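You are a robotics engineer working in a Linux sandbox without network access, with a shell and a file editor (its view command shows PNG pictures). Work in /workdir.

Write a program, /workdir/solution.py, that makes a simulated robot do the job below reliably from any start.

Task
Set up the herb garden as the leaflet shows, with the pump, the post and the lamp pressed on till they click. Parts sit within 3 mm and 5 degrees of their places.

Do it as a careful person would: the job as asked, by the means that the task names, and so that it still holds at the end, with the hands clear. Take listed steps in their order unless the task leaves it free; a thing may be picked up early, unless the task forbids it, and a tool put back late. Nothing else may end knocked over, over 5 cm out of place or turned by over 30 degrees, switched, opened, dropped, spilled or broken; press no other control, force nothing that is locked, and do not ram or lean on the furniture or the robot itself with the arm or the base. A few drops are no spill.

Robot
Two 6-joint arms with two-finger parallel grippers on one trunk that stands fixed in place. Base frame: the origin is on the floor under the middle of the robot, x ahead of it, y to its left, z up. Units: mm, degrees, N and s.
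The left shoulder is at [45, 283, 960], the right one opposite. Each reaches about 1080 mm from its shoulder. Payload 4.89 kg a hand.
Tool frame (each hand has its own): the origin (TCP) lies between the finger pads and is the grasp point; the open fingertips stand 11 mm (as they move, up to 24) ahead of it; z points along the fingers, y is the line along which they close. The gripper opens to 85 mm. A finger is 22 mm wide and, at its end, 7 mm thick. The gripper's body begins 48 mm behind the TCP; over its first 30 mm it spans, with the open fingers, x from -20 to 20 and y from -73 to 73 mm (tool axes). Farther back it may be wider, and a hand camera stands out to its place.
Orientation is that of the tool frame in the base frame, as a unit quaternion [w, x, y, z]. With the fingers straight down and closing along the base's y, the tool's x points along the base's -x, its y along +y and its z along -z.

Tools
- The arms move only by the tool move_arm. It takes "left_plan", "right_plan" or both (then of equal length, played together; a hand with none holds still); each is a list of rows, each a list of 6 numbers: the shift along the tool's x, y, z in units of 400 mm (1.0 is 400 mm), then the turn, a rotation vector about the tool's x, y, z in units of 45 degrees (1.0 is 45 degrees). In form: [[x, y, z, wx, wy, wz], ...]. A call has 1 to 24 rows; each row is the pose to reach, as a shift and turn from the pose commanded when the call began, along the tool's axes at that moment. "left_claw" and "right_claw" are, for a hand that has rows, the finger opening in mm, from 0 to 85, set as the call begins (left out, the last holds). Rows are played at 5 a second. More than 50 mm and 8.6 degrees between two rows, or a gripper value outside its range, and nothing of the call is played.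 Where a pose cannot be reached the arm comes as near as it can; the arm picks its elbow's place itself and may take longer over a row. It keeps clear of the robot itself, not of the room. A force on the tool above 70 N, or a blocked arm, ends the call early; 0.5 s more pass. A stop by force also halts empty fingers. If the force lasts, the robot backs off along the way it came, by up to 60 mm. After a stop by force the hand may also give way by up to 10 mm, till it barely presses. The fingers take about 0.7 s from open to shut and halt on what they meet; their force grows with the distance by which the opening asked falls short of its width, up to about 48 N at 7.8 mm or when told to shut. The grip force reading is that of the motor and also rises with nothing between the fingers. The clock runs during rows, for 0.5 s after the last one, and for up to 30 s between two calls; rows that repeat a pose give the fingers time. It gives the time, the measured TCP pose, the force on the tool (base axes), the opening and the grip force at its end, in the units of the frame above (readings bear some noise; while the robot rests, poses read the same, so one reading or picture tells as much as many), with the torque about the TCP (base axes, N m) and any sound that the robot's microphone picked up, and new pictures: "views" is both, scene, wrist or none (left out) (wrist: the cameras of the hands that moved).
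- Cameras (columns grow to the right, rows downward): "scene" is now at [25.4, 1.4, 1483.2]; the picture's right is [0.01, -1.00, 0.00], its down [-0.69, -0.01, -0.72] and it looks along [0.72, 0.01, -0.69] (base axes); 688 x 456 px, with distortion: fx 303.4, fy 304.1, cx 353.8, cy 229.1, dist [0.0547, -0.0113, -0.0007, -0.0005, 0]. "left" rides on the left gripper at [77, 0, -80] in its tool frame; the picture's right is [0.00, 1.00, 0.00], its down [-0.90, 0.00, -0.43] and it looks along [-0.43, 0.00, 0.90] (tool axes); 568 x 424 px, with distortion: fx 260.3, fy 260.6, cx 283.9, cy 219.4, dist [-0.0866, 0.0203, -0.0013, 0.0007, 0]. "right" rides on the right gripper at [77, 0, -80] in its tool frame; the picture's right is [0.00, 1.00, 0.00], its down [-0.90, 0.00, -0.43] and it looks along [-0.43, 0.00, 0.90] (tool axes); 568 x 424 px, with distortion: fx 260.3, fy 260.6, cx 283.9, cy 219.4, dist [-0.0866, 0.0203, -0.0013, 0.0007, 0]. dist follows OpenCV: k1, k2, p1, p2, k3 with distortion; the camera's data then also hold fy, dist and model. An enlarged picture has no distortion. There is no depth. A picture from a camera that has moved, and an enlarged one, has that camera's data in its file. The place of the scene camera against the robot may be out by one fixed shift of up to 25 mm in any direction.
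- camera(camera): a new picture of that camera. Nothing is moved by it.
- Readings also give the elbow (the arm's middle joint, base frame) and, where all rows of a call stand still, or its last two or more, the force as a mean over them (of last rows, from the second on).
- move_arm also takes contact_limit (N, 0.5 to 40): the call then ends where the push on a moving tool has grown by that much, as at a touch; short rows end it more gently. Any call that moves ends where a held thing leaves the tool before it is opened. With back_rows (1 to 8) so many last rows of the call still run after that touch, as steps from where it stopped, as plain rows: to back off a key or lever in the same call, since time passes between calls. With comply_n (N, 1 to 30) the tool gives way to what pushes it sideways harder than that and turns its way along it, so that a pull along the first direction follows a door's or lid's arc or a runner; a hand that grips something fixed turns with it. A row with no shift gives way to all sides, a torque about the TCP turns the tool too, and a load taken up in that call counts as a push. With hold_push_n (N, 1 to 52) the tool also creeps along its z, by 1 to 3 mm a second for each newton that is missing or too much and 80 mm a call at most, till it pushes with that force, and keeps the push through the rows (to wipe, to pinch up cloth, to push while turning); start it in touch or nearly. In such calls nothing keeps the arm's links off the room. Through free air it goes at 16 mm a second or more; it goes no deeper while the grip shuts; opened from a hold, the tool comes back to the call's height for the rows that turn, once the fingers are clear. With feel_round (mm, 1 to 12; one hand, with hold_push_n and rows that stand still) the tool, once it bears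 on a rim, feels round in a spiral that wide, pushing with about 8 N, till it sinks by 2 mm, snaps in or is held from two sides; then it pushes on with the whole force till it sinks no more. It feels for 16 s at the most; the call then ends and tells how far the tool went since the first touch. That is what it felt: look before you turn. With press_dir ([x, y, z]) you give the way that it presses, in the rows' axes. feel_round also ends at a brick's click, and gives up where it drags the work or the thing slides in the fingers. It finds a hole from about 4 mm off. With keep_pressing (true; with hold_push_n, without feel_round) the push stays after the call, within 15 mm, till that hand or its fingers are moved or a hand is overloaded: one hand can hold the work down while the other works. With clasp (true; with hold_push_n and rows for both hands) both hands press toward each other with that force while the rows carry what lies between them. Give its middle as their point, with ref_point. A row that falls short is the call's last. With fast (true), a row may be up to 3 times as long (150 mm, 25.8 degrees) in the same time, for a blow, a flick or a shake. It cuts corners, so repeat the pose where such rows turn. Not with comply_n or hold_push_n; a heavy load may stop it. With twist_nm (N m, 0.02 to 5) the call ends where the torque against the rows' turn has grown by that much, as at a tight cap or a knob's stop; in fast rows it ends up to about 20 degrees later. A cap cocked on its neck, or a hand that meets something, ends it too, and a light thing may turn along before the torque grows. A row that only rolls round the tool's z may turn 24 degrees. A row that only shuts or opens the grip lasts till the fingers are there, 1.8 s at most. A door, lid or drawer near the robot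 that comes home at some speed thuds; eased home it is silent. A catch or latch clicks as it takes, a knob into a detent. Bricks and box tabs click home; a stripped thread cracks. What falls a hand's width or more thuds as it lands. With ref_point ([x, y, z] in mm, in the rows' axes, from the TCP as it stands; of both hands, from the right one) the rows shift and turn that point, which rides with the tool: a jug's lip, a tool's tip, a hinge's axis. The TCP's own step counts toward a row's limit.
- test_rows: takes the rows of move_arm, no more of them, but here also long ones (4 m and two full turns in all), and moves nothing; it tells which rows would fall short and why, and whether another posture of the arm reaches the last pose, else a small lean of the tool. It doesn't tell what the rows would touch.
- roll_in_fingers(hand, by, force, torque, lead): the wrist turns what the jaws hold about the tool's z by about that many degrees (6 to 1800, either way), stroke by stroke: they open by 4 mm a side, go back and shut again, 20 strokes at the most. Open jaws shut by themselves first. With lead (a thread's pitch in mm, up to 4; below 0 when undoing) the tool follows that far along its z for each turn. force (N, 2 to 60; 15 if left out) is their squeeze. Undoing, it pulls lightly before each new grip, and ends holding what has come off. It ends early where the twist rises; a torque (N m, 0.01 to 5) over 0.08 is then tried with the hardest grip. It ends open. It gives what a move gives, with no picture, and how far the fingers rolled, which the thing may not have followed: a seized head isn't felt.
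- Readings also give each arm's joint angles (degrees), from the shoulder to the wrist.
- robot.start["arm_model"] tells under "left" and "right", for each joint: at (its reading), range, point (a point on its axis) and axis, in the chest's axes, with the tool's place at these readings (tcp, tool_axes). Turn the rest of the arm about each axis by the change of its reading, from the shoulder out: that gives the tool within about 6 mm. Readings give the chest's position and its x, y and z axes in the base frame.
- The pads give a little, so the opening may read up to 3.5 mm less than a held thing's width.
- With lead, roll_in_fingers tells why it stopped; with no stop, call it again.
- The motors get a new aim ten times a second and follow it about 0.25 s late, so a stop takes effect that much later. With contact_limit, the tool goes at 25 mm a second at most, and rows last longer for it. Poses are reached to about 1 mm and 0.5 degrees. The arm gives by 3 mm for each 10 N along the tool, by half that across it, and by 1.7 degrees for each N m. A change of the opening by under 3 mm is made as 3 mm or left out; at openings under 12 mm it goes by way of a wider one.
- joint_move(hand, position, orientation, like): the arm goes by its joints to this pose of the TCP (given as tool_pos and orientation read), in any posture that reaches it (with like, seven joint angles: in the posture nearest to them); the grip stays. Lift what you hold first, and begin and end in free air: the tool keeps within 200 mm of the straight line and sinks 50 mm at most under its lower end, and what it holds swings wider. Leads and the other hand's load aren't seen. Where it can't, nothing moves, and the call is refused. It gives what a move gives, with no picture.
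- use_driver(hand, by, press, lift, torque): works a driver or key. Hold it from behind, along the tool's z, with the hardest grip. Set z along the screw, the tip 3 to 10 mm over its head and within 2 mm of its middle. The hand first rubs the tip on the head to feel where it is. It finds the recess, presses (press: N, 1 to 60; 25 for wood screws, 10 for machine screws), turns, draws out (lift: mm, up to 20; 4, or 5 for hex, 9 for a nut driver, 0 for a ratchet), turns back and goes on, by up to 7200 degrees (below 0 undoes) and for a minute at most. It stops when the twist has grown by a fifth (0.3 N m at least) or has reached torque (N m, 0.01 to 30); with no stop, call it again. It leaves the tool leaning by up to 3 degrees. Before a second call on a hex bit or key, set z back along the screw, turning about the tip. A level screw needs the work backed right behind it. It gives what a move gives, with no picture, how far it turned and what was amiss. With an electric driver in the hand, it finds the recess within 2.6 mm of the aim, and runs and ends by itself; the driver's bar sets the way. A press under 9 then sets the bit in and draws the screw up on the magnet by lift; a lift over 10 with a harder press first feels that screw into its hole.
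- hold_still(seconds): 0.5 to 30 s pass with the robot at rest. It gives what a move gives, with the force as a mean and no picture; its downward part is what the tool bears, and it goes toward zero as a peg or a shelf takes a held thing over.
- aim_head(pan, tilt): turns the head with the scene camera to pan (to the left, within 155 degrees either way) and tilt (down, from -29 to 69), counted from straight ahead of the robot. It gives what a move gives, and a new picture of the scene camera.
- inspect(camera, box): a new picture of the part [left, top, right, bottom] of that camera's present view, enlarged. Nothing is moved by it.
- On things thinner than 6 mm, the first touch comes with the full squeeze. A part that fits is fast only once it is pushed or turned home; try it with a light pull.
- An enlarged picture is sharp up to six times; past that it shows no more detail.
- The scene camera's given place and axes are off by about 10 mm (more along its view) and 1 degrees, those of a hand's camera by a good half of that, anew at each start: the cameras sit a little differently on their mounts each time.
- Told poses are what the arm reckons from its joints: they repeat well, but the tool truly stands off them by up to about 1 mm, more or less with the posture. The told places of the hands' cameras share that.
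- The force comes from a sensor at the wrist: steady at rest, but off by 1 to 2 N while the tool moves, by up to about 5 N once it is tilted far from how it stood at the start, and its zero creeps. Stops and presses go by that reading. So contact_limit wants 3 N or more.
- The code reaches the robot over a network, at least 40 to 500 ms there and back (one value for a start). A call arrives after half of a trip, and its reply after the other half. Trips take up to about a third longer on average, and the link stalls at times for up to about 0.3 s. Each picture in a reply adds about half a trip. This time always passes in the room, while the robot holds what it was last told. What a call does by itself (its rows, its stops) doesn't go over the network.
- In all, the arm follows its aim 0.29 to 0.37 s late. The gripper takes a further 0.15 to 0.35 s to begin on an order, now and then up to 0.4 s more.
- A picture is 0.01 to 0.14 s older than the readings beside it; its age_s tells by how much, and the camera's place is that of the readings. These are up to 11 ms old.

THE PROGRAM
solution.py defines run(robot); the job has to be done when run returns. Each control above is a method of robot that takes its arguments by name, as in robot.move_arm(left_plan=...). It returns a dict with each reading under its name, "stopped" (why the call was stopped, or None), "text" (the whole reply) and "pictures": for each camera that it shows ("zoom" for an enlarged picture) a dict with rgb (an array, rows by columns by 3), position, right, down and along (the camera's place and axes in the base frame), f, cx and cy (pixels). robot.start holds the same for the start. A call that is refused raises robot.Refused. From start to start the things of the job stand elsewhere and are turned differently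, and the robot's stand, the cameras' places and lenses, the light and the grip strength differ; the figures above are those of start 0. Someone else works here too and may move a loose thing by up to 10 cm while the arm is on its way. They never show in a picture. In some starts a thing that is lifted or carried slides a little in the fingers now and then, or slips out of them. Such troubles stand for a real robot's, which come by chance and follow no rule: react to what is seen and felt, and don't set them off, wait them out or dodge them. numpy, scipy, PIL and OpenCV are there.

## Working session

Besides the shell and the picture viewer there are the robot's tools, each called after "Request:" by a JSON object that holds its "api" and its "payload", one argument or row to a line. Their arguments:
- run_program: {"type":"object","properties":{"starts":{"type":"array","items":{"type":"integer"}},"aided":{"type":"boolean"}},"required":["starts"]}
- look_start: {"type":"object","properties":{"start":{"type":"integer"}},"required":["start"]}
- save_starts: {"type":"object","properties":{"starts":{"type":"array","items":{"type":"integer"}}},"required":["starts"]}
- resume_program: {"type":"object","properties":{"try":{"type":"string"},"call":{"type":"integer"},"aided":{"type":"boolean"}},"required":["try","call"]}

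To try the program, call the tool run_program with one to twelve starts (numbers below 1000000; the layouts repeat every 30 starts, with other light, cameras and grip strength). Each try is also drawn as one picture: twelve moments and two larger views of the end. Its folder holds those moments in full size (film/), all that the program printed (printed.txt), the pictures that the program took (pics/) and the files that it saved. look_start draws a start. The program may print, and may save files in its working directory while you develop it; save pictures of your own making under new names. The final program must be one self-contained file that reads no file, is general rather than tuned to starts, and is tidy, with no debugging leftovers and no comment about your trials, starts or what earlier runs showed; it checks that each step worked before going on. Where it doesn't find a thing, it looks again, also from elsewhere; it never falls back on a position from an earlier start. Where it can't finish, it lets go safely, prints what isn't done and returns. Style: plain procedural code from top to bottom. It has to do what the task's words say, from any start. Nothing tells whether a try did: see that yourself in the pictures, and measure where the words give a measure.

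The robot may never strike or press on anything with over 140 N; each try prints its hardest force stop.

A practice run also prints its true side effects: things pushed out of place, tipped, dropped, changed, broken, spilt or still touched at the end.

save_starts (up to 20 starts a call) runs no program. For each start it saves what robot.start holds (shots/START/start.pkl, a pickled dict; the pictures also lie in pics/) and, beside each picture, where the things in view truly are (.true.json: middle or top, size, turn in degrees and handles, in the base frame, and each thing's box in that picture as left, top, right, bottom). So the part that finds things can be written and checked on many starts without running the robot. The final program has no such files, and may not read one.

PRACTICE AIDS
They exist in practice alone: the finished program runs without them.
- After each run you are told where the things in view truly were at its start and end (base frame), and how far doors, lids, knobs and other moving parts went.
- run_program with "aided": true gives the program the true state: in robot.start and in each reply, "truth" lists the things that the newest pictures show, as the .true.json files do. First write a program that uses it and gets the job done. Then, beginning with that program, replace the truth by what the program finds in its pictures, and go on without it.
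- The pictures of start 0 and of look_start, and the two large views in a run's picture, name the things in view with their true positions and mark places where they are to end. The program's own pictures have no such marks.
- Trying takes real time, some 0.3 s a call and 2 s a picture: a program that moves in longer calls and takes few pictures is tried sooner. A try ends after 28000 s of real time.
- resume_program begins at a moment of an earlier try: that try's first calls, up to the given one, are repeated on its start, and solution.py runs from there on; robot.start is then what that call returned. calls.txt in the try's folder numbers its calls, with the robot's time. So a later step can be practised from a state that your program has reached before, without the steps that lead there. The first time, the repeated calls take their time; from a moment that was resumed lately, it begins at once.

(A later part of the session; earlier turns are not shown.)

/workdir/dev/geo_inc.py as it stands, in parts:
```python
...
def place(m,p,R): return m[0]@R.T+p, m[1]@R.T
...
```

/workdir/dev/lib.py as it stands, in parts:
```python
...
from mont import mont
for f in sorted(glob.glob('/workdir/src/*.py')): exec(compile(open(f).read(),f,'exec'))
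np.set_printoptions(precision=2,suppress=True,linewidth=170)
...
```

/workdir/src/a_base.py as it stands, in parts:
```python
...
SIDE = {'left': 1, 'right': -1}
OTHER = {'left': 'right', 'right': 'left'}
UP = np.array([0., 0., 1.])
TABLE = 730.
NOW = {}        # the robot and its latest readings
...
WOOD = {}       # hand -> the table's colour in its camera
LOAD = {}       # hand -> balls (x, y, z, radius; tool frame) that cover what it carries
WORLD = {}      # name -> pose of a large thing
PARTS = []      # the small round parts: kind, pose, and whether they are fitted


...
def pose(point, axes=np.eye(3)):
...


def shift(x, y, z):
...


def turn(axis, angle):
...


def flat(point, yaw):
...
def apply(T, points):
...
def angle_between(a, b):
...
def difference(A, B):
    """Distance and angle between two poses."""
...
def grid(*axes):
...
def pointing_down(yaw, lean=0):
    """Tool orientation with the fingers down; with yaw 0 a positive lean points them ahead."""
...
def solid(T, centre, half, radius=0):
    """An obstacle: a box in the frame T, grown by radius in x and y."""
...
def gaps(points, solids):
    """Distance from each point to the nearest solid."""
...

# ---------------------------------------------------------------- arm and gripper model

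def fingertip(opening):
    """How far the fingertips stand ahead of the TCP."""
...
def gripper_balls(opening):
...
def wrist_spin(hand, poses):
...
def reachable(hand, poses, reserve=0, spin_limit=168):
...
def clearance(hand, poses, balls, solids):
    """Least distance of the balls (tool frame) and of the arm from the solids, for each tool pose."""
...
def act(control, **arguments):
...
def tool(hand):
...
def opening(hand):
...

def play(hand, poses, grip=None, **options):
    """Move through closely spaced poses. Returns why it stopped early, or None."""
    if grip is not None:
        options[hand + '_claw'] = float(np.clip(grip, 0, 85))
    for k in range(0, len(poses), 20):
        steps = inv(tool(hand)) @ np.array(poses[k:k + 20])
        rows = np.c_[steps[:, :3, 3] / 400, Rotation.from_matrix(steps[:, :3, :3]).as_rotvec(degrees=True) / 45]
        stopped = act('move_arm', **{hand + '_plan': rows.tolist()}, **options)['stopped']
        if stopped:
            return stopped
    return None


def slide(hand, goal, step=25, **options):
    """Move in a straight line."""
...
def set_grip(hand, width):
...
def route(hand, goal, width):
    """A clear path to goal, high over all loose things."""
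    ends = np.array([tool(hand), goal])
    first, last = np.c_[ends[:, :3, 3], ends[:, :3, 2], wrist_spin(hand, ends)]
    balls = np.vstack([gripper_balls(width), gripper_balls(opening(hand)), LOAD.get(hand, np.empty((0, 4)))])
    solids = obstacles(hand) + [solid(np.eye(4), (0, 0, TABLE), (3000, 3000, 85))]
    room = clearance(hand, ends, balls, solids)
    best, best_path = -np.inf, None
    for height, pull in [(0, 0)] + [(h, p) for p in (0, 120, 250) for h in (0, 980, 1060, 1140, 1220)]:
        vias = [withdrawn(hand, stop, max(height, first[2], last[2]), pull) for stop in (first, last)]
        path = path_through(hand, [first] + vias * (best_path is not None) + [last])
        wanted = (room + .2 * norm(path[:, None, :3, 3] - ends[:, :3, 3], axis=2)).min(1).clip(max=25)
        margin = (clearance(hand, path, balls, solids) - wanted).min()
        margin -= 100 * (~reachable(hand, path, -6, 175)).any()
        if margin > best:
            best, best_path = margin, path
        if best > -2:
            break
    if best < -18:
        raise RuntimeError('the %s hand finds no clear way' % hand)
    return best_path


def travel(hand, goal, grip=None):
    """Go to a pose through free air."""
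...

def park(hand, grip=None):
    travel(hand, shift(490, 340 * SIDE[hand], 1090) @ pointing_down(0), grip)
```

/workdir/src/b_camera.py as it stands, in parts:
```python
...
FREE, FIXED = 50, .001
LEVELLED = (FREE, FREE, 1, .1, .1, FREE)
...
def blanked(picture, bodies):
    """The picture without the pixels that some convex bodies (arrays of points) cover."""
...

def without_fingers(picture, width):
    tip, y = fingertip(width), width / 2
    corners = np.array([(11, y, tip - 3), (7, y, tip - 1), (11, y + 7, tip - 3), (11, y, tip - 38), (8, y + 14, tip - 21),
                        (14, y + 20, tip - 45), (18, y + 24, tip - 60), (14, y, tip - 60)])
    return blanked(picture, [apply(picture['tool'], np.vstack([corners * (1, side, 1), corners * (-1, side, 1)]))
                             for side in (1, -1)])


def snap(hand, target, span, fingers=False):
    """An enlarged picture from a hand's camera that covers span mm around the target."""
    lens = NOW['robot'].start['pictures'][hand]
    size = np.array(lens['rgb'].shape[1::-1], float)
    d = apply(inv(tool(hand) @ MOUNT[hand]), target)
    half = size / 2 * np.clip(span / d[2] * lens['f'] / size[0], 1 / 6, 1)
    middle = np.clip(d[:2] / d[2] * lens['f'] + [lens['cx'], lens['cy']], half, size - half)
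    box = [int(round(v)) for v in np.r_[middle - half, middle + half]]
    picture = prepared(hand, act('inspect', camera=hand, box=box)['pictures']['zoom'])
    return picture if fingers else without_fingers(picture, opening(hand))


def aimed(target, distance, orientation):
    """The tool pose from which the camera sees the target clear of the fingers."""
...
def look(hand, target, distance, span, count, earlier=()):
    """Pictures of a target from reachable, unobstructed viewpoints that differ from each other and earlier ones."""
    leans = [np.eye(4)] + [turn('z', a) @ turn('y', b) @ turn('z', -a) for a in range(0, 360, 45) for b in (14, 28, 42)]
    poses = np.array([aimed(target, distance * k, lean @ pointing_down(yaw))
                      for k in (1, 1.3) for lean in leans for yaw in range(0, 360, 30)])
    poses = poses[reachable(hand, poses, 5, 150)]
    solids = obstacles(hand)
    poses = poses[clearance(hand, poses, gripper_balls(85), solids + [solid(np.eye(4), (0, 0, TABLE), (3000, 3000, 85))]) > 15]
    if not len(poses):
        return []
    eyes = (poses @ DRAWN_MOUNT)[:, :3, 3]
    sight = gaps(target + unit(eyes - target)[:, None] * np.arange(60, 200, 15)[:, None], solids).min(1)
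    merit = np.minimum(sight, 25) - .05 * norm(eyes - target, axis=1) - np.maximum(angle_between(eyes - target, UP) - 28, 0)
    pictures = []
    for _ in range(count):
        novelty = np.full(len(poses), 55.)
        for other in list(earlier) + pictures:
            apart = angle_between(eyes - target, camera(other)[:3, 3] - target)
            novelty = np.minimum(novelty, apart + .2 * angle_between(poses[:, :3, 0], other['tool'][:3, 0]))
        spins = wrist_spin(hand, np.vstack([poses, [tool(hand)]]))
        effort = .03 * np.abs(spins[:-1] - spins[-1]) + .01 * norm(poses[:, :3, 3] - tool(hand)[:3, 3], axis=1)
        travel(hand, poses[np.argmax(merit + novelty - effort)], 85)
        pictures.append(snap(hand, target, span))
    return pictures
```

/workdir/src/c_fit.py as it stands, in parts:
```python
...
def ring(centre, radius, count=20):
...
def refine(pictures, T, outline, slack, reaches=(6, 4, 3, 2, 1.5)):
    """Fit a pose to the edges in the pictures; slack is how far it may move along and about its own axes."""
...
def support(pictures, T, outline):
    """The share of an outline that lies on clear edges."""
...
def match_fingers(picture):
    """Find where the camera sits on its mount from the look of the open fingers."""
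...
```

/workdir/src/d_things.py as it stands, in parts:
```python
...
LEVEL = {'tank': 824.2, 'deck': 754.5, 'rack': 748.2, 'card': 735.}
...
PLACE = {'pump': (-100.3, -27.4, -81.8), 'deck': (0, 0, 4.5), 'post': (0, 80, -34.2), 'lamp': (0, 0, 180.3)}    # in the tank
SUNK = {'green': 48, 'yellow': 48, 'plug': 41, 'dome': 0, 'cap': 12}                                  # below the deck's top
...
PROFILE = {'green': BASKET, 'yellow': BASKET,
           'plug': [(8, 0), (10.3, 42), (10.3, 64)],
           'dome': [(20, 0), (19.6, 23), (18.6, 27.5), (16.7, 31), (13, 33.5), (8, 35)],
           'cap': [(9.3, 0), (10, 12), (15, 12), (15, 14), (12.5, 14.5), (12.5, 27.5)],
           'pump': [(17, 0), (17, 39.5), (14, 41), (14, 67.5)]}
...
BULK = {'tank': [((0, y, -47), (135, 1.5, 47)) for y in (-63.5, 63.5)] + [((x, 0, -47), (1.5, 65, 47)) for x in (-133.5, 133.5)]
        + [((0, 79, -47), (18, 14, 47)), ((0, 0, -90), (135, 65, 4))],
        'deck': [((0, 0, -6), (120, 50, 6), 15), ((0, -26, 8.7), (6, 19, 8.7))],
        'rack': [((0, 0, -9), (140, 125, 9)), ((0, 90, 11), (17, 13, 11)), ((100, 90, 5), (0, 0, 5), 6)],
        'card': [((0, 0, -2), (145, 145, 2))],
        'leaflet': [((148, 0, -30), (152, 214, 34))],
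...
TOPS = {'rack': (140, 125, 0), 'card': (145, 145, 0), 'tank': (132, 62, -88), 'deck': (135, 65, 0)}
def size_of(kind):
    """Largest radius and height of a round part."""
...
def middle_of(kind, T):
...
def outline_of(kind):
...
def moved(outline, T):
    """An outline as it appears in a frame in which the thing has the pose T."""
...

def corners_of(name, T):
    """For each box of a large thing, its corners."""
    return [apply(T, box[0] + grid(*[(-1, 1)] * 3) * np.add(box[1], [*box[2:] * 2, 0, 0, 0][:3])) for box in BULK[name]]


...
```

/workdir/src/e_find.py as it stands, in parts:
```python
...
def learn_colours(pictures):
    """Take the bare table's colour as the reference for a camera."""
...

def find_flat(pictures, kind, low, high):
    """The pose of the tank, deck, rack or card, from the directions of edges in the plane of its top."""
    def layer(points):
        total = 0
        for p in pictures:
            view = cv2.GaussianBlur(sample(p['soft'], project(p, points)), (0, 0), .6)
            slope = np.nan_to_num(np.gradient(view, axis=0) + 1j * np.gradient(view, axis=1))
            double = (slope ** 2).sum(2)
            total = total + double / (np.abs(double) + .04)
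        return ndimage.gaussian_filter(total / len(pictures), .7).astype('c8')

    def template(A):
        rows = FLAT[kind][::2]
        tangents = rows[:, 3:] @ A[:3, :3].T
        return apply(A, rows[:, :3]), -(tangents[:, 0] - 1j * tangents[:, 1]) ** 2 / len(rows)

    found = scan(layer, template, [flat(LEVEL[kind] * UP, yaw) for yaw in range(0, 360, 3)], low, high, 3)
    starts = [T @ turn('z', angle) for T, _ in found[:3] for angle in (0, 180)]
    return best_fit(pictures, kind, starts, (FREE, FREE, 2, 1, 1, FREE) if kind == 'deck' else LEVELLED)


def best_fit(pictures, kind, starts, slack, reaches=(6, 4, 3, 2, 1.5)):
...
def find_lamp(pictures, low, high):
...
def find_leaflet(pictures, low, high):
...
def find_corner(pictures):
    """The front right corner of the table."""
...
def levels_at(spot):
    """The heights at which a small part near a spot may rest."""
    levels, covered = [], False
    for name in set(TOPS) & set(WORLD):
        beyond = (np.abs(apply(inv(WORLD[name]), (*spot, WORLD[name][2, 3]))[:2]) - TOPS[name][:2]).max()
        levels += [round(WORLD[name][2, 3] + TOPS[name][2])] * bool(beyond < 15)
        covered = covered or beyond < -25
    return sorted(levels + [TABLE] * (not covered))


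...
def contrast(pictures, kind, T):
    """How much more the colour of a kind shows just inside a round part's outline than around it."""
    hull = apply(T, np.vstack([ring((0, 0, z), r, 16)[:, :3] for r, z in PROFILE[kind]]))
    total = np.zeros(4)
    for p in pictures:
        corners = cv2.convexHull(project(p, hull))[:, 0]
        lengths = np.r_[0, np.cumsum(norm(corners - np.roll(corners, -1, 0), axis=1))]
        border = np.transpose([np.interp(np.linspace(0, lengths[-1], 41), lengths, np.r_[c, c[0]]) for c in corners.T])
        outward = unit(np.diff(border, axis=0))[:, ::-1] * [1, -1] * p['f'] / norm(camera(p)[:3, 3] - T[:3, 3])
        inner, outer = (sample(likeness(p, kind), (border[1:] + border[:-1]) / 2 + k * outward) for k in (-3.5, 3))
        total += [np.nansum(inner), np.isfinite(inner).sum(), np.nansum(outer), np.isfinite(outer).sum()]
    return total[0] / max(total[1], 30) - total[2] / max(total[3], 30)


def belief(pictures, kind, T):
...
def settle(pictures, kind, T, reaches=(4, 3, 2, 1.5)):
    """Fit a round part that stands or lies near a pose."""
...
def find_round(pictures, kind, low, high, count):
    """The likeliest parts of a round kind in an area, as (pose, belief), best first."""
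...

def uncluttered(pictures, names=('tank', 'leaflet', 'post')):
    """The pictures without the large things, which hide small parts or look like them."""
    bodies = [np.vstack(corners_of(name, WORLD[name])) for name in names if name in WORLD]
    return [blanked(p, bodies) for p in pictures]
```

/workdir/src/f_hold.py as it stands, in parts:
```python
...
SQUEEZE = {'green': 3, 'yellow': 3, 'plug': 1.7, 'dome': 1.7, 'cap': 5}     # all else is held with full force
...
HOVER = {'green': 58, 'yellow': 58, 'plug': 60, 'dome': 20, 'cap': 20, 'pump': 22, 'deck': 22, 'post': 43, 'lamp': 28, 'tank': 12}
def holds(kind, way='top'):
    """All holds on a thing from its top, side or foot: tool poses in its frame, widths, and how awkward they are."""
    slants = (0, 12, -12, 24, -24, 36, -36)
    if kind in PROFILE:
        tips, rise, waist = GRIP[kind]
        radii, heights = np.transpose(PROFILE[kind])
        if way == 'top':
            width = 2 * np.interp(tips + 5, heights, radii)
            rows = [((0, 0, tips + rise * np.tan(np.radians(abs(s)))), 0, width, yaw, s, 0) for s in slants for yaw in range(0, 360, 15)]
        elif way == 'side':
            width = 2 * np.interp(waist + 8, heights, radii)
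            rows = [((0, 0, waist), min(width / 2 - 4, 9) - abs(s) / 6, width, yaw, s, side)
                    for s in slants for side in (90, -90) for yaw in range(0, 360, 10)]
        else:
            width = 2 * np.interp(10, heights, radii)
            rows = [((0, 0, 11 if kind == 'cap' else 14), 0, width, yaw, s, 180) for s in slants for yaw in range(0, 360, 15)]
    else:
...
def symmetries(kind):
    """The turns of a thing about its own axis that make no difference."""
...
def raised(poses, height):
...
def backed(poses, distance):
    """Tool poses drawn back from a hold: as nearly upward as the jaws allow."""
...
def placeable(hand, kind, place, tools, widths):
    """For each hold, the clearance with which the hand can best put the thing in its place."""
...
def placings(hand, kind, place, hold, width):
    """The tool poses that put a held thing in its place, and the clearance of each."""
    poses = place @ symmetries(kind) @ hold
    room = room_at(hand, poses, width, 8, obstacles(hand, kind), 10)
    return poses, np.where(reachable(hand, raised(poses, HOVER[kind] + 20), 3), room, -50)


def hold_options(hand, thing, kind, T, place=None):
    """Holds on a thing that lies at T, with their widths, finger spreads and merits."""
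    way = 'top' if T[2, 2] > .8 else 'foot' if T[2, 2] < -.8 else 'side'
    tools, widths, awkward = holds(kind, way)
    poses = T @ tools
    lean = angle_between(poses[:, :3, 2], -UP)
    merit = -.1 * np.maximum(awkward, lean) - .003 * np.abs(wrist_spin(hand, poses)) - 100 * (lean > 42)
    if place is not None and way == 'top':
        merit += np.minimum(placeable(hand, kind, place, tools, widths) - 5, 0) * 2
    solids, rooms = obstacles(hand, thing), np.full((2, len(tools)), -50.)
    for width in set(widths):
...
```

```bash
cd /workdir; cp -r src dev/src_ctx3; python3 - <<'E'
import re
def sub(f,a,b,n=1):
    s=open('src/'+f).read(); assert a in s,(f,a); open('src/'+f,'w').write(s.replace(a,b))
sub('a_base.py',"""LOAD = {}       # hand -> balls (x, y, z, radius; tool frame) that cover what it carries
WORLD = {}      # name -> pose of a large thing
PARTS = []      # the small round parts: kind, pose, and whether they are fitted
""","""THINGS = []     # what stands on the table: kind, pose, and whether it is fitted to the garden
HELD = {}       # hand -> what it holds: kind, pose in the tool frame, and the opening that it reads
""")
sub('a_base.py',"gripper_balls(opening(hand)), LOAD.get(hand, np.empty((0, 4)))])","gripper_balls(opening(hand)), load_balls(hand)])")
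sub('a_base.py',"""        stopped = act('move_arm', **{hand + '_plan': rows.tolist()}, **options)['stopped']
""","""        stopped = act('move_arm', **{hand + '_plan': rows.tolist()}, **options)['stopped']
        check_grip(hand)
""")
sub('a_base.py',"""def play(hand""",'''def check_grip(hand):
    if hand in HELD and opening(hand) < HELD[hand]['least']:
        raise RuntimeError('the %s has slipped out of the %s hand' % (HELD.pop(hand)['kind'], hand))


def play(hand''')
sub('a_base.py',"the opening that it reads","the least opening while it is there")
sub('b_camera.py',"""def without_fingers(picture, width):
    tip, y = fingertip(width), width / 2
""","""def finger_bodies(T, width):
    tip, y = fingertip(width), width / 2
""")
sub('b_camera.py',"""    return blanked(picture, [apply(picture['tool'], np.vstack([corners * (1, side, 1), corners * (-1, side, 1)]))
                             for side in (1, -1)])
""","""    return [apply(T, np.vstack([corners * (1, side, 1), corners * (-1, side, 1)])) for side in (1, -1)]


def without(picture, things):
    return blanked(picture, [body for thing in things for body in bodies_of(thing['kind'], thing['pose'])])


def without_load(picture):
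    load = HELD.get(picture['hand'])
    return blanked(picture, bodies_of(load['kind'], picture['tool'] @ load['pose'])) if load else picture
""")
sub('b_camera.py',"else without_fingers(picture, opening(hand))","else blanked(picture, finger_bodies(tool(hand), opening(hand)))")
sub('b_camera.py',"""    poses = poses[clearance(hand, poses, gripper_balls(85), solids + [solid(np.eye(4), (0, 0, TABLE), (3000, 3000, 85))]) > 15]
""","""    poses = poses[clearance(hand, poses, np.vstack([gripper_balls(85), load_balls(hand)]), solids + [CLUTTER]) > 15]
""")
sub('b_camera.py',"""        travel(hand, poses[np.argmax(merit + novelty - effort)], 85)
        pictures.append(snap(hand, target, span))
""","""        travel(hand, poses[np.argmax(merit + novelty - effort)], None if hand in HELD else 85)
        pictures.append(without_load(snap(hand, target, span)))
""")
sub('a_base.py',"solids = obstacles(hand) + [solid(np.eye(4), (0, 0, TABLE), (3000, 3000, 85))]","solids = obstacles(hand) + [CLUTTER]")
sub('a_base.py',"""# ---------------------------------------------------------------- arm and gripper model
""","""CLUTTER = solid(np.eye(4), (0, 0, TABLE), (3000, 3000, 85))     # the layer in which loose parts may stand


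# ---------------------------------------------------------------- arm and gripper model
""")
s=open('src/d_things.py').read(); s=s[:s.index('def corners_of')]+'''def bodies_of(kind, T):
    """Convex bodies, as arrays of points, that cover a thing."""
    if kind in PROFILE:
        return [apply(T, np.vstack([ring((0, 0, z), r, 16)[:, :3] for r, z in PROFILE[kind]]))]
    return [apply(T, box[0] + grid(*[(-1, 1)] * 3) * np.add(box[1], [*box[2:] * 2, 0, 0, 0][:3])) for box in BULK[kind]]


def solids_of(kind, T):
    if kind in PROFILE:
        radius, height = size_of(kind)
        return [solid(T, (0, 0, height / 2), (0, 0, height / 2), radius)]
    return [solid(T, *box) for box in BULK[kind]]


def balls_of(kind, T):
    """Balls (x, y, z, radius) that fill out a thing."""
    if kind in PROFILE:
        radius, height = size_of(kind)
        points = np.vstack([ring((0, 0, z), radius - 4, 8)[:, :3] for z in np.linspace(4, height - 4, 4)])
    else:
        reaches = [np.maximum(np.add(box[1], [*box[2:] * 2, 0, 0, 0][:3]) - 4, 0) for box in BULK[kind]]
        points = np.vstack([box[0] + grid(*[np.linspace(-r, r, int(r / 22 + 1.9)) for r in reach])
                            for box, reach in zip(BULK[kind], reaches)])
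    return np.c_[apply(T, points), np.full(len(points), 4)]


def load_balls(hand):
    return balls_of(HELD[hand]['kind'], HELD[hand]['pose']) if hand in HELD else np.empty((0, 4))


def known(*kinds, fitted=None):
    return [thing for thing in THINGS if (thing['kind'] in kinds or not kinds) and fitted in (None, thing['fitted'])]


def where(kind):
    return known(kind)[0]['pose']


def forget(things):
    THINGS[:] = [thing for thing in THINGS if not any(thing is other for other in things)]


def note(kind, T, fitted=False):
    THINGS.append({'kind': kind, 'pose': T, 'fitted': fitted})
    return THINGS[-1]


def obstacles(hand, but=()):
    """All that a hand has to keep clear of, but for some things."""
    solids = [solid(np.eye(4), (0, 0, TABLE - 50), (3000, 3000, 50 if known('rack') else 260))]
    solids += [box for thing in THINGS if not any(thing is other for other in but) for box in solids_of(thing['kind'], thing['pose'])]
    return solids + [solid(tool(OTHER[hand]), (20, 0, -125), (50, 30, 135), 45)]
'''
open('src/d_things.py','w').write(s)
sub('e_find.py',"""    for name in set(TOPS) & set(WORLD):
        beyond = (np.abs(apply(inv(WORLD[name]), (*spot, WORLD[name][2, 3]))[:2]) - TOPS[name][:2]).max()
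        levels += [round(WORLD[name][2, 3] + TOPS[name][2])] * bool(beyond < 15)
""","""    for thing in known(*TOPS):
        T, top = thing['pose'], TOPS[thing['kind']]
        beyond = (np.abs(apply(inv(T), (*spot, T[2, 3]))[:2]) - top[:2]).max()
        levels += [round(T[2, 3] + top[2])] * bool(beyond < 15)
""")
sub('e_find.py',"""    hull = apply(T, np.vstack([ring((0, 0, z), r, 16)[:, :3] for r, z in PROFILE[kind]]))
    total = np.zeros(4)
""","""    hull, total = bodies_of(kind, T)[0], np.zeros(4)
""")
s=open('src/e_find.py').read(); open('src/e_find.py','w').write(s[:s.index('\n\ndef uncluttered')])
sub('f_hold.py',"obstacles(hand, kind), 10)","obstacles(hand, known('deck', 'post', 'lamp', fitted=False)), 10)")
sub('f_hold.py',"""def hold_options(hand, thing, kind, T, place=None):
    \"\"\"Holds on a thing that lies at T, with their widths, finger spreads and merits.\"\"\"
    way = 'top' if T[2, 2] > .8 else 'foot' if T[2, 2] < -.8 else 'side'
""","""def way_up(T):
    return 'top' if T[2, 2] > .8 else 'foot' if T[2, 2] < -.8 else 'side'


def hold_options(hand, thing, place=None):
    \"\"\"Holds on a thing where it lies, with their widths, finger spreads and merits.\"\"\"
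    kind, T, way = thing['kind'], thing['pose'], way_up(thing['pose'])
""")
sub('f_hold.py',"obstacles(hand, thing), np.full","obstacles(hand, [thing]), np.full")
sub('f_hold.py',"""    if place is not None and way == 'top':""","""    if way == 'side':
        merit -= 1.5 * (tools[:, 2, 0] > 0)
    if place is not None and way == 'top':""")
E
cat > src/g_see.py <<'E'

# ---------------------------------------------------------------- keeping track of the things

COUNT = {'pump': 1, 'cap': 1, 'green': 3, 'yellow': 2, 'plug': 5, 'dome': 5}
AREA = {'right': ((570, -620), (1100, 60)), 'left': ((570, -60), (1100, 620)), 'middle': ((620, -200), (1050, 280))}
CLOSE = (12, 8, 5, 3, 2, 1.5)       # pixels within which edges are sought, round by round


def calibrate(hand):
    """Find the camera's place on the hand against the bright table, and return that picture."""
    for x, y, lean in ((660, 130, -14), (720, 250, -14), (760, 330, -5)):
        travel(hand, shift(x, y * SIDE[hand], 1040) @ pointing_down(0, lean), 85)
        picture = snap(hand, apply(tool(hand), (0, 0, -5)), 150, fingers=True)
        if match_fingers(picture) > .8:
            return blanked(picture, finger_bodies(tool(hand), 85))
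    raise RuntimeError('the %s camera does not show its fingers clearly' % hand)


def overview(hand):
    """Pictures of a hand's half of the table; the last one looks toward the leaflet."""
    if hand == 'right':
        middle, views = (810, -255, 750), [(0, 12, 470), (65, 5, 460), (0, -6, 430), (-65, 5, 460)]
    else:
        middle, views = (800, 370, 750), [(0, 12, 450), (60, 5, 430), (-60, 5, 430)]
    pictures = []
    for target, yaw, lean, distance in [(middle, *view) for view in views] + [((980, 40, 830), -20 * SIDE[hand], 35, 520)]:
        travel(hand, aimed(target, distance, pointing_down(yaw, lean)), 85)
        pictures.append(snap(hand, target, 1.45 * distance))
    return pictures


def list_parts(pictures, kind, low, high):
    """Renew the list of loose round parts of a kind in an area."""
    forget([t for t in known(kind, fitted=False) if (np.abs(middle_of(kind, t['pose'])[:2] * 2 - low - high) < np.subtract(high, low)).all()])
    for T, score in find_round(pictures, kind, low, high, max(COUNT[kind] - len(known(kind)), 1)):
        others = [box for thing in known(*PROFILE) for box in solids_of(thing['kind'], thing['pose'])]
        if score > .5 and len(known(kind)) < COUNT[kind] and gaps(middle_of(kind, T)[None], others)[0] > 2:
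            note(kind, T)


def find_large(pictures, kind, low, high):
    """Renew the pose of the tank, deck, lamp, rack or card; tells whether it was seen clearly."""
    T, score = find_lamp(pictures, low, high) if kind == 'lamp' else find_flat(pictures, kind, low, high)
    forget(known(kind))
    note(kind, T, kind == 'tank')
    return score > .4


def survey():
    note('corner', shift(600, -550, TABLE))
    park('left')
    edge = calibrate('right')
    right = overview('right')
    park('right')
    calibrate('left')
    left = overview('left')
    learn_colours(right)
    learn_colours(left)
    where('corner')[:] = find_corner(right + [edge])
    note('leaflet', find_leaflet([right[-1], left[-1]], (900, -250), (1300, 350))[0])
    for kind, hand, pictures, area in (('tank', 'left', right + left, AREA['middle']), ('rack', 'right', right, ((650, -430), (950, -130))),
                                       ('card', 'left', left, ((650, 200), (950, 560))), ('deck', 'left', left, ((600, 150), (950, 560))),
                                       ('lamp', 'left', left, ((720, 150), (1080, 580)))):
        find_large(pictures, kind, *area)
    note('post', where('rack') @ shift(0, 90, -13))
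    right = [without(p, known('tank', 'leaflet', 'post')) for p in right]
    for kind in COUNT:
        list_parts(right, kind, *AREA['right'])


def make_way(hand):
    """Park the other hand, so that this one has the table to itself."""
    if norm(tool(OTHER[hand])[:3, 3] - rest_of(OTHER[hand])[:3, 3]) > 20:
        park(OTHER[hand])


def search(hand, kind, spot):
    """Look for loose things of a kind: around a spot, then around the garden, then all over the table."""
    make_way(hand)
    for centre in (spot[:2], where('tank')[:2, 3]):
        pictures = look(hand, np.r_[centre, 770], 330, 520, 3)
        pictures = [without(p, known('leaflet', 'post') + known(*PROFILE, fitted=True)) for p in pictures]
        if pictures and seen_in(pictures, kind, centre - 160, centre + 160):
            return
    for side in (hand, OTHER[hand]):
        make_way(side)
        if seen_in([without(p, known('tank', 'leaflet', 'post')) for p in overview(side)], kind, *AREA[side]):
            return
    raise RuntimeError('no loose %s is to be seen' % kind)


def seen_in(pictures, kind, low, high):
    """Renew what is known of a kind in an area; tells whether a loose one was found there."""
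    if kind in PROFILE:
        before = known(kind)
        list_parts(pictures, kind, low, high)
        return any(all(thing is not old for old in before) for thing in known(kind))
    if find_large(pictures, kind, low, high):
        return True
    forget(known(kind))
    return False


def fit_loose(pictures, thing):
    """Fit the pose of a loose thing to close pictures; tells whether it is clearly there."""
    kind, T = thing['kind'], thing['pose']
    if kind in PROFILE:
        T = settle(pictures, kind, T, CLOSE)
        clear = belief(pictures, kind, T) > .55 and norm(middle_of(kind, T) - middle_of(kind, thing['pose'])) < 6
    else:
        slack = {'deck': (FREE, FREE, 2, 1, 1, FREE), 'lamp': [FREE] * 3 + [8] * 3, 'post': (4, 4, 1, .5, .5, 4)}[kind]
        T, score = best_fit(pictures, kind, [T], slack, CLOSE)
        clear = score > .45
    if clear:
        thing['pose'] = T
    return clear


def move_garden(name, T):
    change = T @ inv(where(name))
    for thing in known(fitted=True):
        thing['pose'] = change @ thing['pose']


def fit_garden(pictures, reaches=CLOSE):
    """Fit the garden's pose to pictures of it; tells whether it is clearly there."""
    name = 'deck' if known('deck', fitted=True) else 'tank'
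    pictures = [without(p, known('green', 'yellow', 'plug', 'dome', 'cap', 'post', fitted=True)) for p in pictures]
    T, score = best_fit(pictures, name, [where(name)], LEVELLED, reaches)
    if score > .45:
        move_garden(name, T)
    return score > .45


def measure_garden(hand):
    """Take a good look at the garden with the hand that is to work on it, and find it anew if it has been moved."""
    make_way(hand)
    name = 'deck' if known('deck', fitted=True) else 'tank'
    for distance in (300, 380, 450):
        centre = where(name)[:3, 3]
        pictures = look(hand, centre, distance, 1.4 * distance, 2)
        if pictures and fit_garden(pictures):
            return
        if pictures:
            T, score = find_flat(pictures, name, centre[:2] - 160, centre[:2] + 160, centre[2])
            if score > .45:
                move_garden(name, T)
    raise RuntimeError('the tank is not to be seen')


def fit_load(picture):
    """Fit the pose of a held thing in the fingers, also where it has slid; tells whether it shows clearly."""
    load = HELD[picture['hand']]
    pads = shift(0, 0, fingertip(opening(picture['hand'])) - 7)
    outline = moved(outline_of(load['kind']), inv(pads) @ load['pose'])
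    centre = picture['tool'] @ pads

    def fitted(start, reaches):
        T = refine([picture], centre @ start, outline, (2, .3, 1.5, .5, 3, .3), reaches)
        return support([picture], T, outline), T

    score, T = fitted(np.eye(4), CLOSE)
    if score < .7 * load.get('support', .7):
        others = [fitted(shift(x, 0, z) @ turn('y', pitch), CLOSE[1:]) for x, z, pitch in grid((-5, 0, 5), (0, 5), (-8, 0, 8))]
        score, T = max([(score + .05, T)] + others, key=lambda fit: fit[0])
    if score > .3:
        load.update(pose=inv(picture['tool']) @ T @ inv(pads) @ load['pose'], support=score)
    return score > .3
E
cat > src/h_do.py <<'E'

# ---------------------------------------------------------------- handling

CLICKS = ('pump', 'post', 'lamp')
SEAT = {'pump': 9, 'post': 12, 'lamp': 12, 'cap': 9}     # how far over its place a push fit may first bear


def clasp(hand, kind, T, width):
    """Shut the fingers on a thing that stands at T; tells whether they have it."""
    ask = width - SQUEEZE[kind] if kind in SQUEEZE else 0
    set_grip(hand, ask)
    least = max(ask + .6, width - 6)
    if least < opening(hand) < width + 4:
        H = inv(tool(hand)) @ T
        H[1, 3] -= apply(H, apply(inv(H), (0, 0, fingertip(width) - 7)) * (0, 0, 1))[1] * (kind in PROFILE)
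        HELD[hand] = {'kind': kind, 'pose': H, 'width': width, 'least': least}
    return hand in HELD


def release(hand, rise=60):
    """Open the fingers a little and draw them up. Returns the pose at which the thing was let go."""
    load = HELD.pop(hand)
    T = tool(hand) @ load['pose']
    set_grip(hand, load['width'] + 10)
    slide(hand, backed(tool(hand), rise), 12)
    return T


def choose(things, place):
    """The hand and the thing that are easiest to begin with."""
    best = (-np.inf,)
    for thing in things:
        near = 'left' if thing['pose'][1, 3] > 60 else 'right'
        for hand in (near, OTHER[near]):
            merit = hold_options(hand, thing, place)[3].max() - 3 * (way_up(thing['pose']) != 'top') - 4 * (hand != near)
            best = max(best, (merit, hand, thing), key=lambda option: option[0])
            if merit > 0:
                break
        if best[0] > 6:
            break
    return best[1:]


def pick(hand, thing, place):
    """Take a thing up, after a last look at it from just above."""
    kind = thing['kind']
    make_way(hand)
    pictures = []
    if kind in ('deck', 'lamp') or way_up(thing['pose']) != 'top':
        span = 200 if kind in PROFILE else 380
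        pictures = look(hand, middle_of(kind, thing['pose']), span / 3 + 170, span, 2)
        if not (pictures and fit_loose(pictures, thing)):
            return False
    tools, widths, spreads, merits = hold_options(hand, thing, place)
    k = merits.argmax()
    if merits[k] < -25:
        raise RuntimeError('there is no room to take the %s' % kind)
    travel(hand, backed(thing['pose'] @ tools[k], 55), widths[k] + spreads[k])
    if not fit_loose(pictures + [snap(hand, apply(thing['pose'], (0, 0, 190 * (kind == 'post'))) if kind not in PROFILE
                                      else middle_of(kind, thing['pose']), 200)], thing):
        return False
    goal = thing['pose'] @ tools[k]
    slide(hand, backed(goal, 32))
    slide(hand, goal, 4, contact_limit=6)
    if difference(tool(hand), goal)[0] > 4 or not clasp(hand, kind, thing['pose'], widths[k]):
        set_grip(hand, widths[k] + spreads[k])
        slide(hand, backed(tool(hand), 55), 12)
        return False
    forget([thing])
    slide(hand, raised(tool(hand), 50 if kind == 'post' else 30), 6)
    return True


def press(hand, force, **options):
    down = tool(hand)[:3, :3].T @ -UP
    act('move_arm', **{hand + '_plan': [[0] * 6] * 7}, hold_push_n=force, press_dir=down.tolist(), **options)
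    check_grip(hand)


def clicked():
    return any('snap' in sound or 'click' in sound for sound in NOW['sounds'])


def line_up(hand, kind, hole):
    """Bring the held thing just over its place by what the hand's camera shows. Returns the tool's pose for the place."""
    load = HELD[hand]
    fit_load(snap(hand, apply(tool(hand), middle_of(kind, load['pose'])), 150 if kind in PROFILE else 400))
    poses, room = placings(hand, kind, place_of(kind, hole), inv(load['pose']), load['width'])
    spins = wrist_spin(hand, np.vstack([poses, [tool(hand)]]))
    k = np.argmax(np.minimum(room, 6) - .004 * np.abs(spins[:-1] - spins[-1]) - .03 * np.maximum(np.abs(spins[:-1]) - 130, 0))
    if room[k] < -20:
        raise RuntimeError('the %s hand cannot bring the %s to its place' % (hand, kind))

    def goal():
        return place_of(kind, hole) @ symmetries(kind)[k] @ inv(load['pose'])

    for height in (HOVER[kind] + 20, HOVER[kind]):
        for _ in range(2):
            travel(hand, raised(goal(), height)) if height > HOVER[kind] else slide(hand, raised(goal(), height))
            picture = snap(hand, apply(place_of(kind, hole), (0, 0, HOVER[kind])), 230 if kind in PROFILE else 400)
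            fit_load(picture)
            if fit_garden([without_load(picture)]) or kind in ('deck', 'lamp'):
                break
            measure_garden(hand)
    slide(hand, raised(goal(), HOVER[kind] - 4))
    return goal()


def insert(hand, kind, hole):
    """Lower the held thing into its place and press it home."""
    for attempt in range(3):
        goal = line_up(hand, kind, hole)
        NOW['sounds'].clear()
        slide(hand, raised(goal, 2 if kind in ('green', 'yellow', 'plug') else -2), 2.5, contact_limit=4)
        if attempt and (tool(hand) - goal)[2, 3] > SEAT.get(kind, 5):
            press(hand, 10, feel_round=4)
        if (tool(hand) - goal)[2, 3] < SEAT.get(kind, 5):
            for force in {'cap': (15,), 'deck': (6,)}.get(kind, (24, 34, 46) * (kind in CLICKS)):
                if kind not in CLICKS or not clicked():
                    press(hand, force)
            return
        slide(hand, raised(tool(hand), (goal - tool(hand))[2, 3] + HOVER[kind] + 10), 8)
    raise RuntimeError('the %s does not go into its place' % kind)


def place_of(kind, hole):
    if hole is None:
        return where('tank') @ pose(PLACE[kind])
    return where('deck') @ shift(*hole, -SUNK[kind])


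def hand_over(giver, place):
    """Pass a part that is held by its side or foot to the other hand, which takes it by its top."""
    taker, load = OTHER[giver], HELD[giver]
    kind = load['kind']
    fit_load(snap(giver, apply(tool(giver), middle_of(kind, load['pose'])), 150))
    shown, hold, width = meeting(giver, place)
    travel(giver, shown @ inv(load['pose']))
    for distance in (70, 35):
        T = tool(giver) @ load['pose']
        approach = T @ shift(0, 0, distance) @ hold
        travel(taker, T @ shift(0, 0, 110) @ hold, width + 14) if distance == 70 else None
        slide(taker, approach)
        picture = blanked(snap(taker, middle_of(kind, T), 150), finger_bodies(tool(giver), opening(giver)))
        seen = refine([picture], T, outline_of(kind), (3, 3, 2, 2, 2, FIXED), (16,) + CLOSE)
        load['pose'] = inv(tool(giver)) @ seen
        check_grip(giver)
    slide(taker, seen @ hold, 4, contact_limit=6)
    if difference(tool(taker), seen @ hold)[0] > 4 or not clasp(taker, kind, seen, width):
        set_grip(taker, width + 14)
        slide(taker, seen @ shift(0, 0, 110) @ hold, 12)
        raise RuntimeError('the %s hand does not get hold of the %s' % (taker, kind))
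    del HELD[giver]
    set_grip(giver, load['width'] + 16)
    slide(giver, tool(giver) @ shift(0, 0, -110), 12)
    return taker


def meeting(giver, place):
    """Where to show the held part, and the other hand's hold on it, so that the two hands stay well apart."""
    taker, load = OTHER[giver], HELD[giver]
    kind, giving = load['kind'], inv(load['pose'])
    tools, widths, awkward = holds(kind)
    mine, theirs = gripper_balls(load['width'] + 12), gripper_balls(widths[0] + 14)
    apart = np.array([(norm(apply(hold, theirs[:, :3])[:, None] - apply(giving, mine[:, :3]), axis=2) - theirs[:, 3:] - mine[:, 3]).min()
                      for hold in tools])
    ease = np.minimum(apart, 12) - .15 * awkward + 2 * np.minimum(placeable(taker, kind, place, tools, widths) - 5, 0)
    spots = grid((620, 700, 780), (-200, -100, 0, 100), (930, 1000))
    turns = [pointing_down(SIDE[taker] * yaw, lean) @ turn('z', spin) for yaw in (50, 70, 90) for lean in (40, 55, 70, 85) for spin in range(0, 360, 30)]
    poses = np.array([pose(spot) @ A for spot in spots for A in turns])
    poses = poses[reachable(giver, poses, 20, 150) & reachable(giver, poses @ shift(0, 0, -110), 5)]
    poses = poses[clearance(giver, poses, mine, obstacles(giver)[:-1] + [CLUTTER]) > 25]
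    best = (-np.inf,)
    for k in np.argsort(-ease)[:16]:
        near, far = (poses @ load['pose'] @ shift(0, 0, distance) @ tools[k] for distance in (0, 110))
        merit = ease[k] - .1 * np.maximum(angle_between(near[:, :3, 2], -UP), angle_between(poses[:, :3, 2], -UP))
        merit -= .02 * poses[:, 2, 3] + .01 * np.abs(wrist_spin(taker, near)) + .005 * np.abs(wrist_spin(giver, poses))
        merit += .1 * np.minimum(SIDE[giver] * near[:, 1, 2] * 100 - 50, 0) - .004 * np.abs(poses[:, 0, 3] - 760)
        merit -= 100 * ~(reachable(taker, near, 20, 150) & reachable(taker, far, 5, 160))
        merit -= 100 * (clearance(taker, near, theirs, obstacles(taker)[:-1] + [CLUTTER]) < 25)
        best = max(best, (merit.max(), poses[merit.argmax()] @ load['pose'], tools[k], widths[k]), key=lambda option: option[0])
    if best[0] < -100:
        raise RuntimeError('the hands cannot meet')
    return best[1:]
E
python3 - <<'E'
def sub(f,a,b,n=1):
    s=open('/workdir/src/'+f).read(); assert a in s,(f,a); open('/workdir/src/'+f,'w').write(s.replace(a,b))
sub('a_base.py',"""def park(hand, grip=None):
    travel(hand, shift(490, 340 * SIDE[hand], 1090) @ pointing_down(0), grip)""","""def rest_of(hand):
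    return shift(490, 340 * SIDE[hand], 1090) @ pointing_down(0)


def park(hand):
    travel(hand, rest_of(hand))""")
sub('e_find.py',"def find_flat(pictures, kind, low, high):","def find_flat(pictures, kind, low, high, level=None):")
sub('e_find.py',"flat(LEVEL[kind] * UP, yaw)","flat((level or LEVEL[kind]) * UP, yaw)")
E
```

```text
(no output)
```

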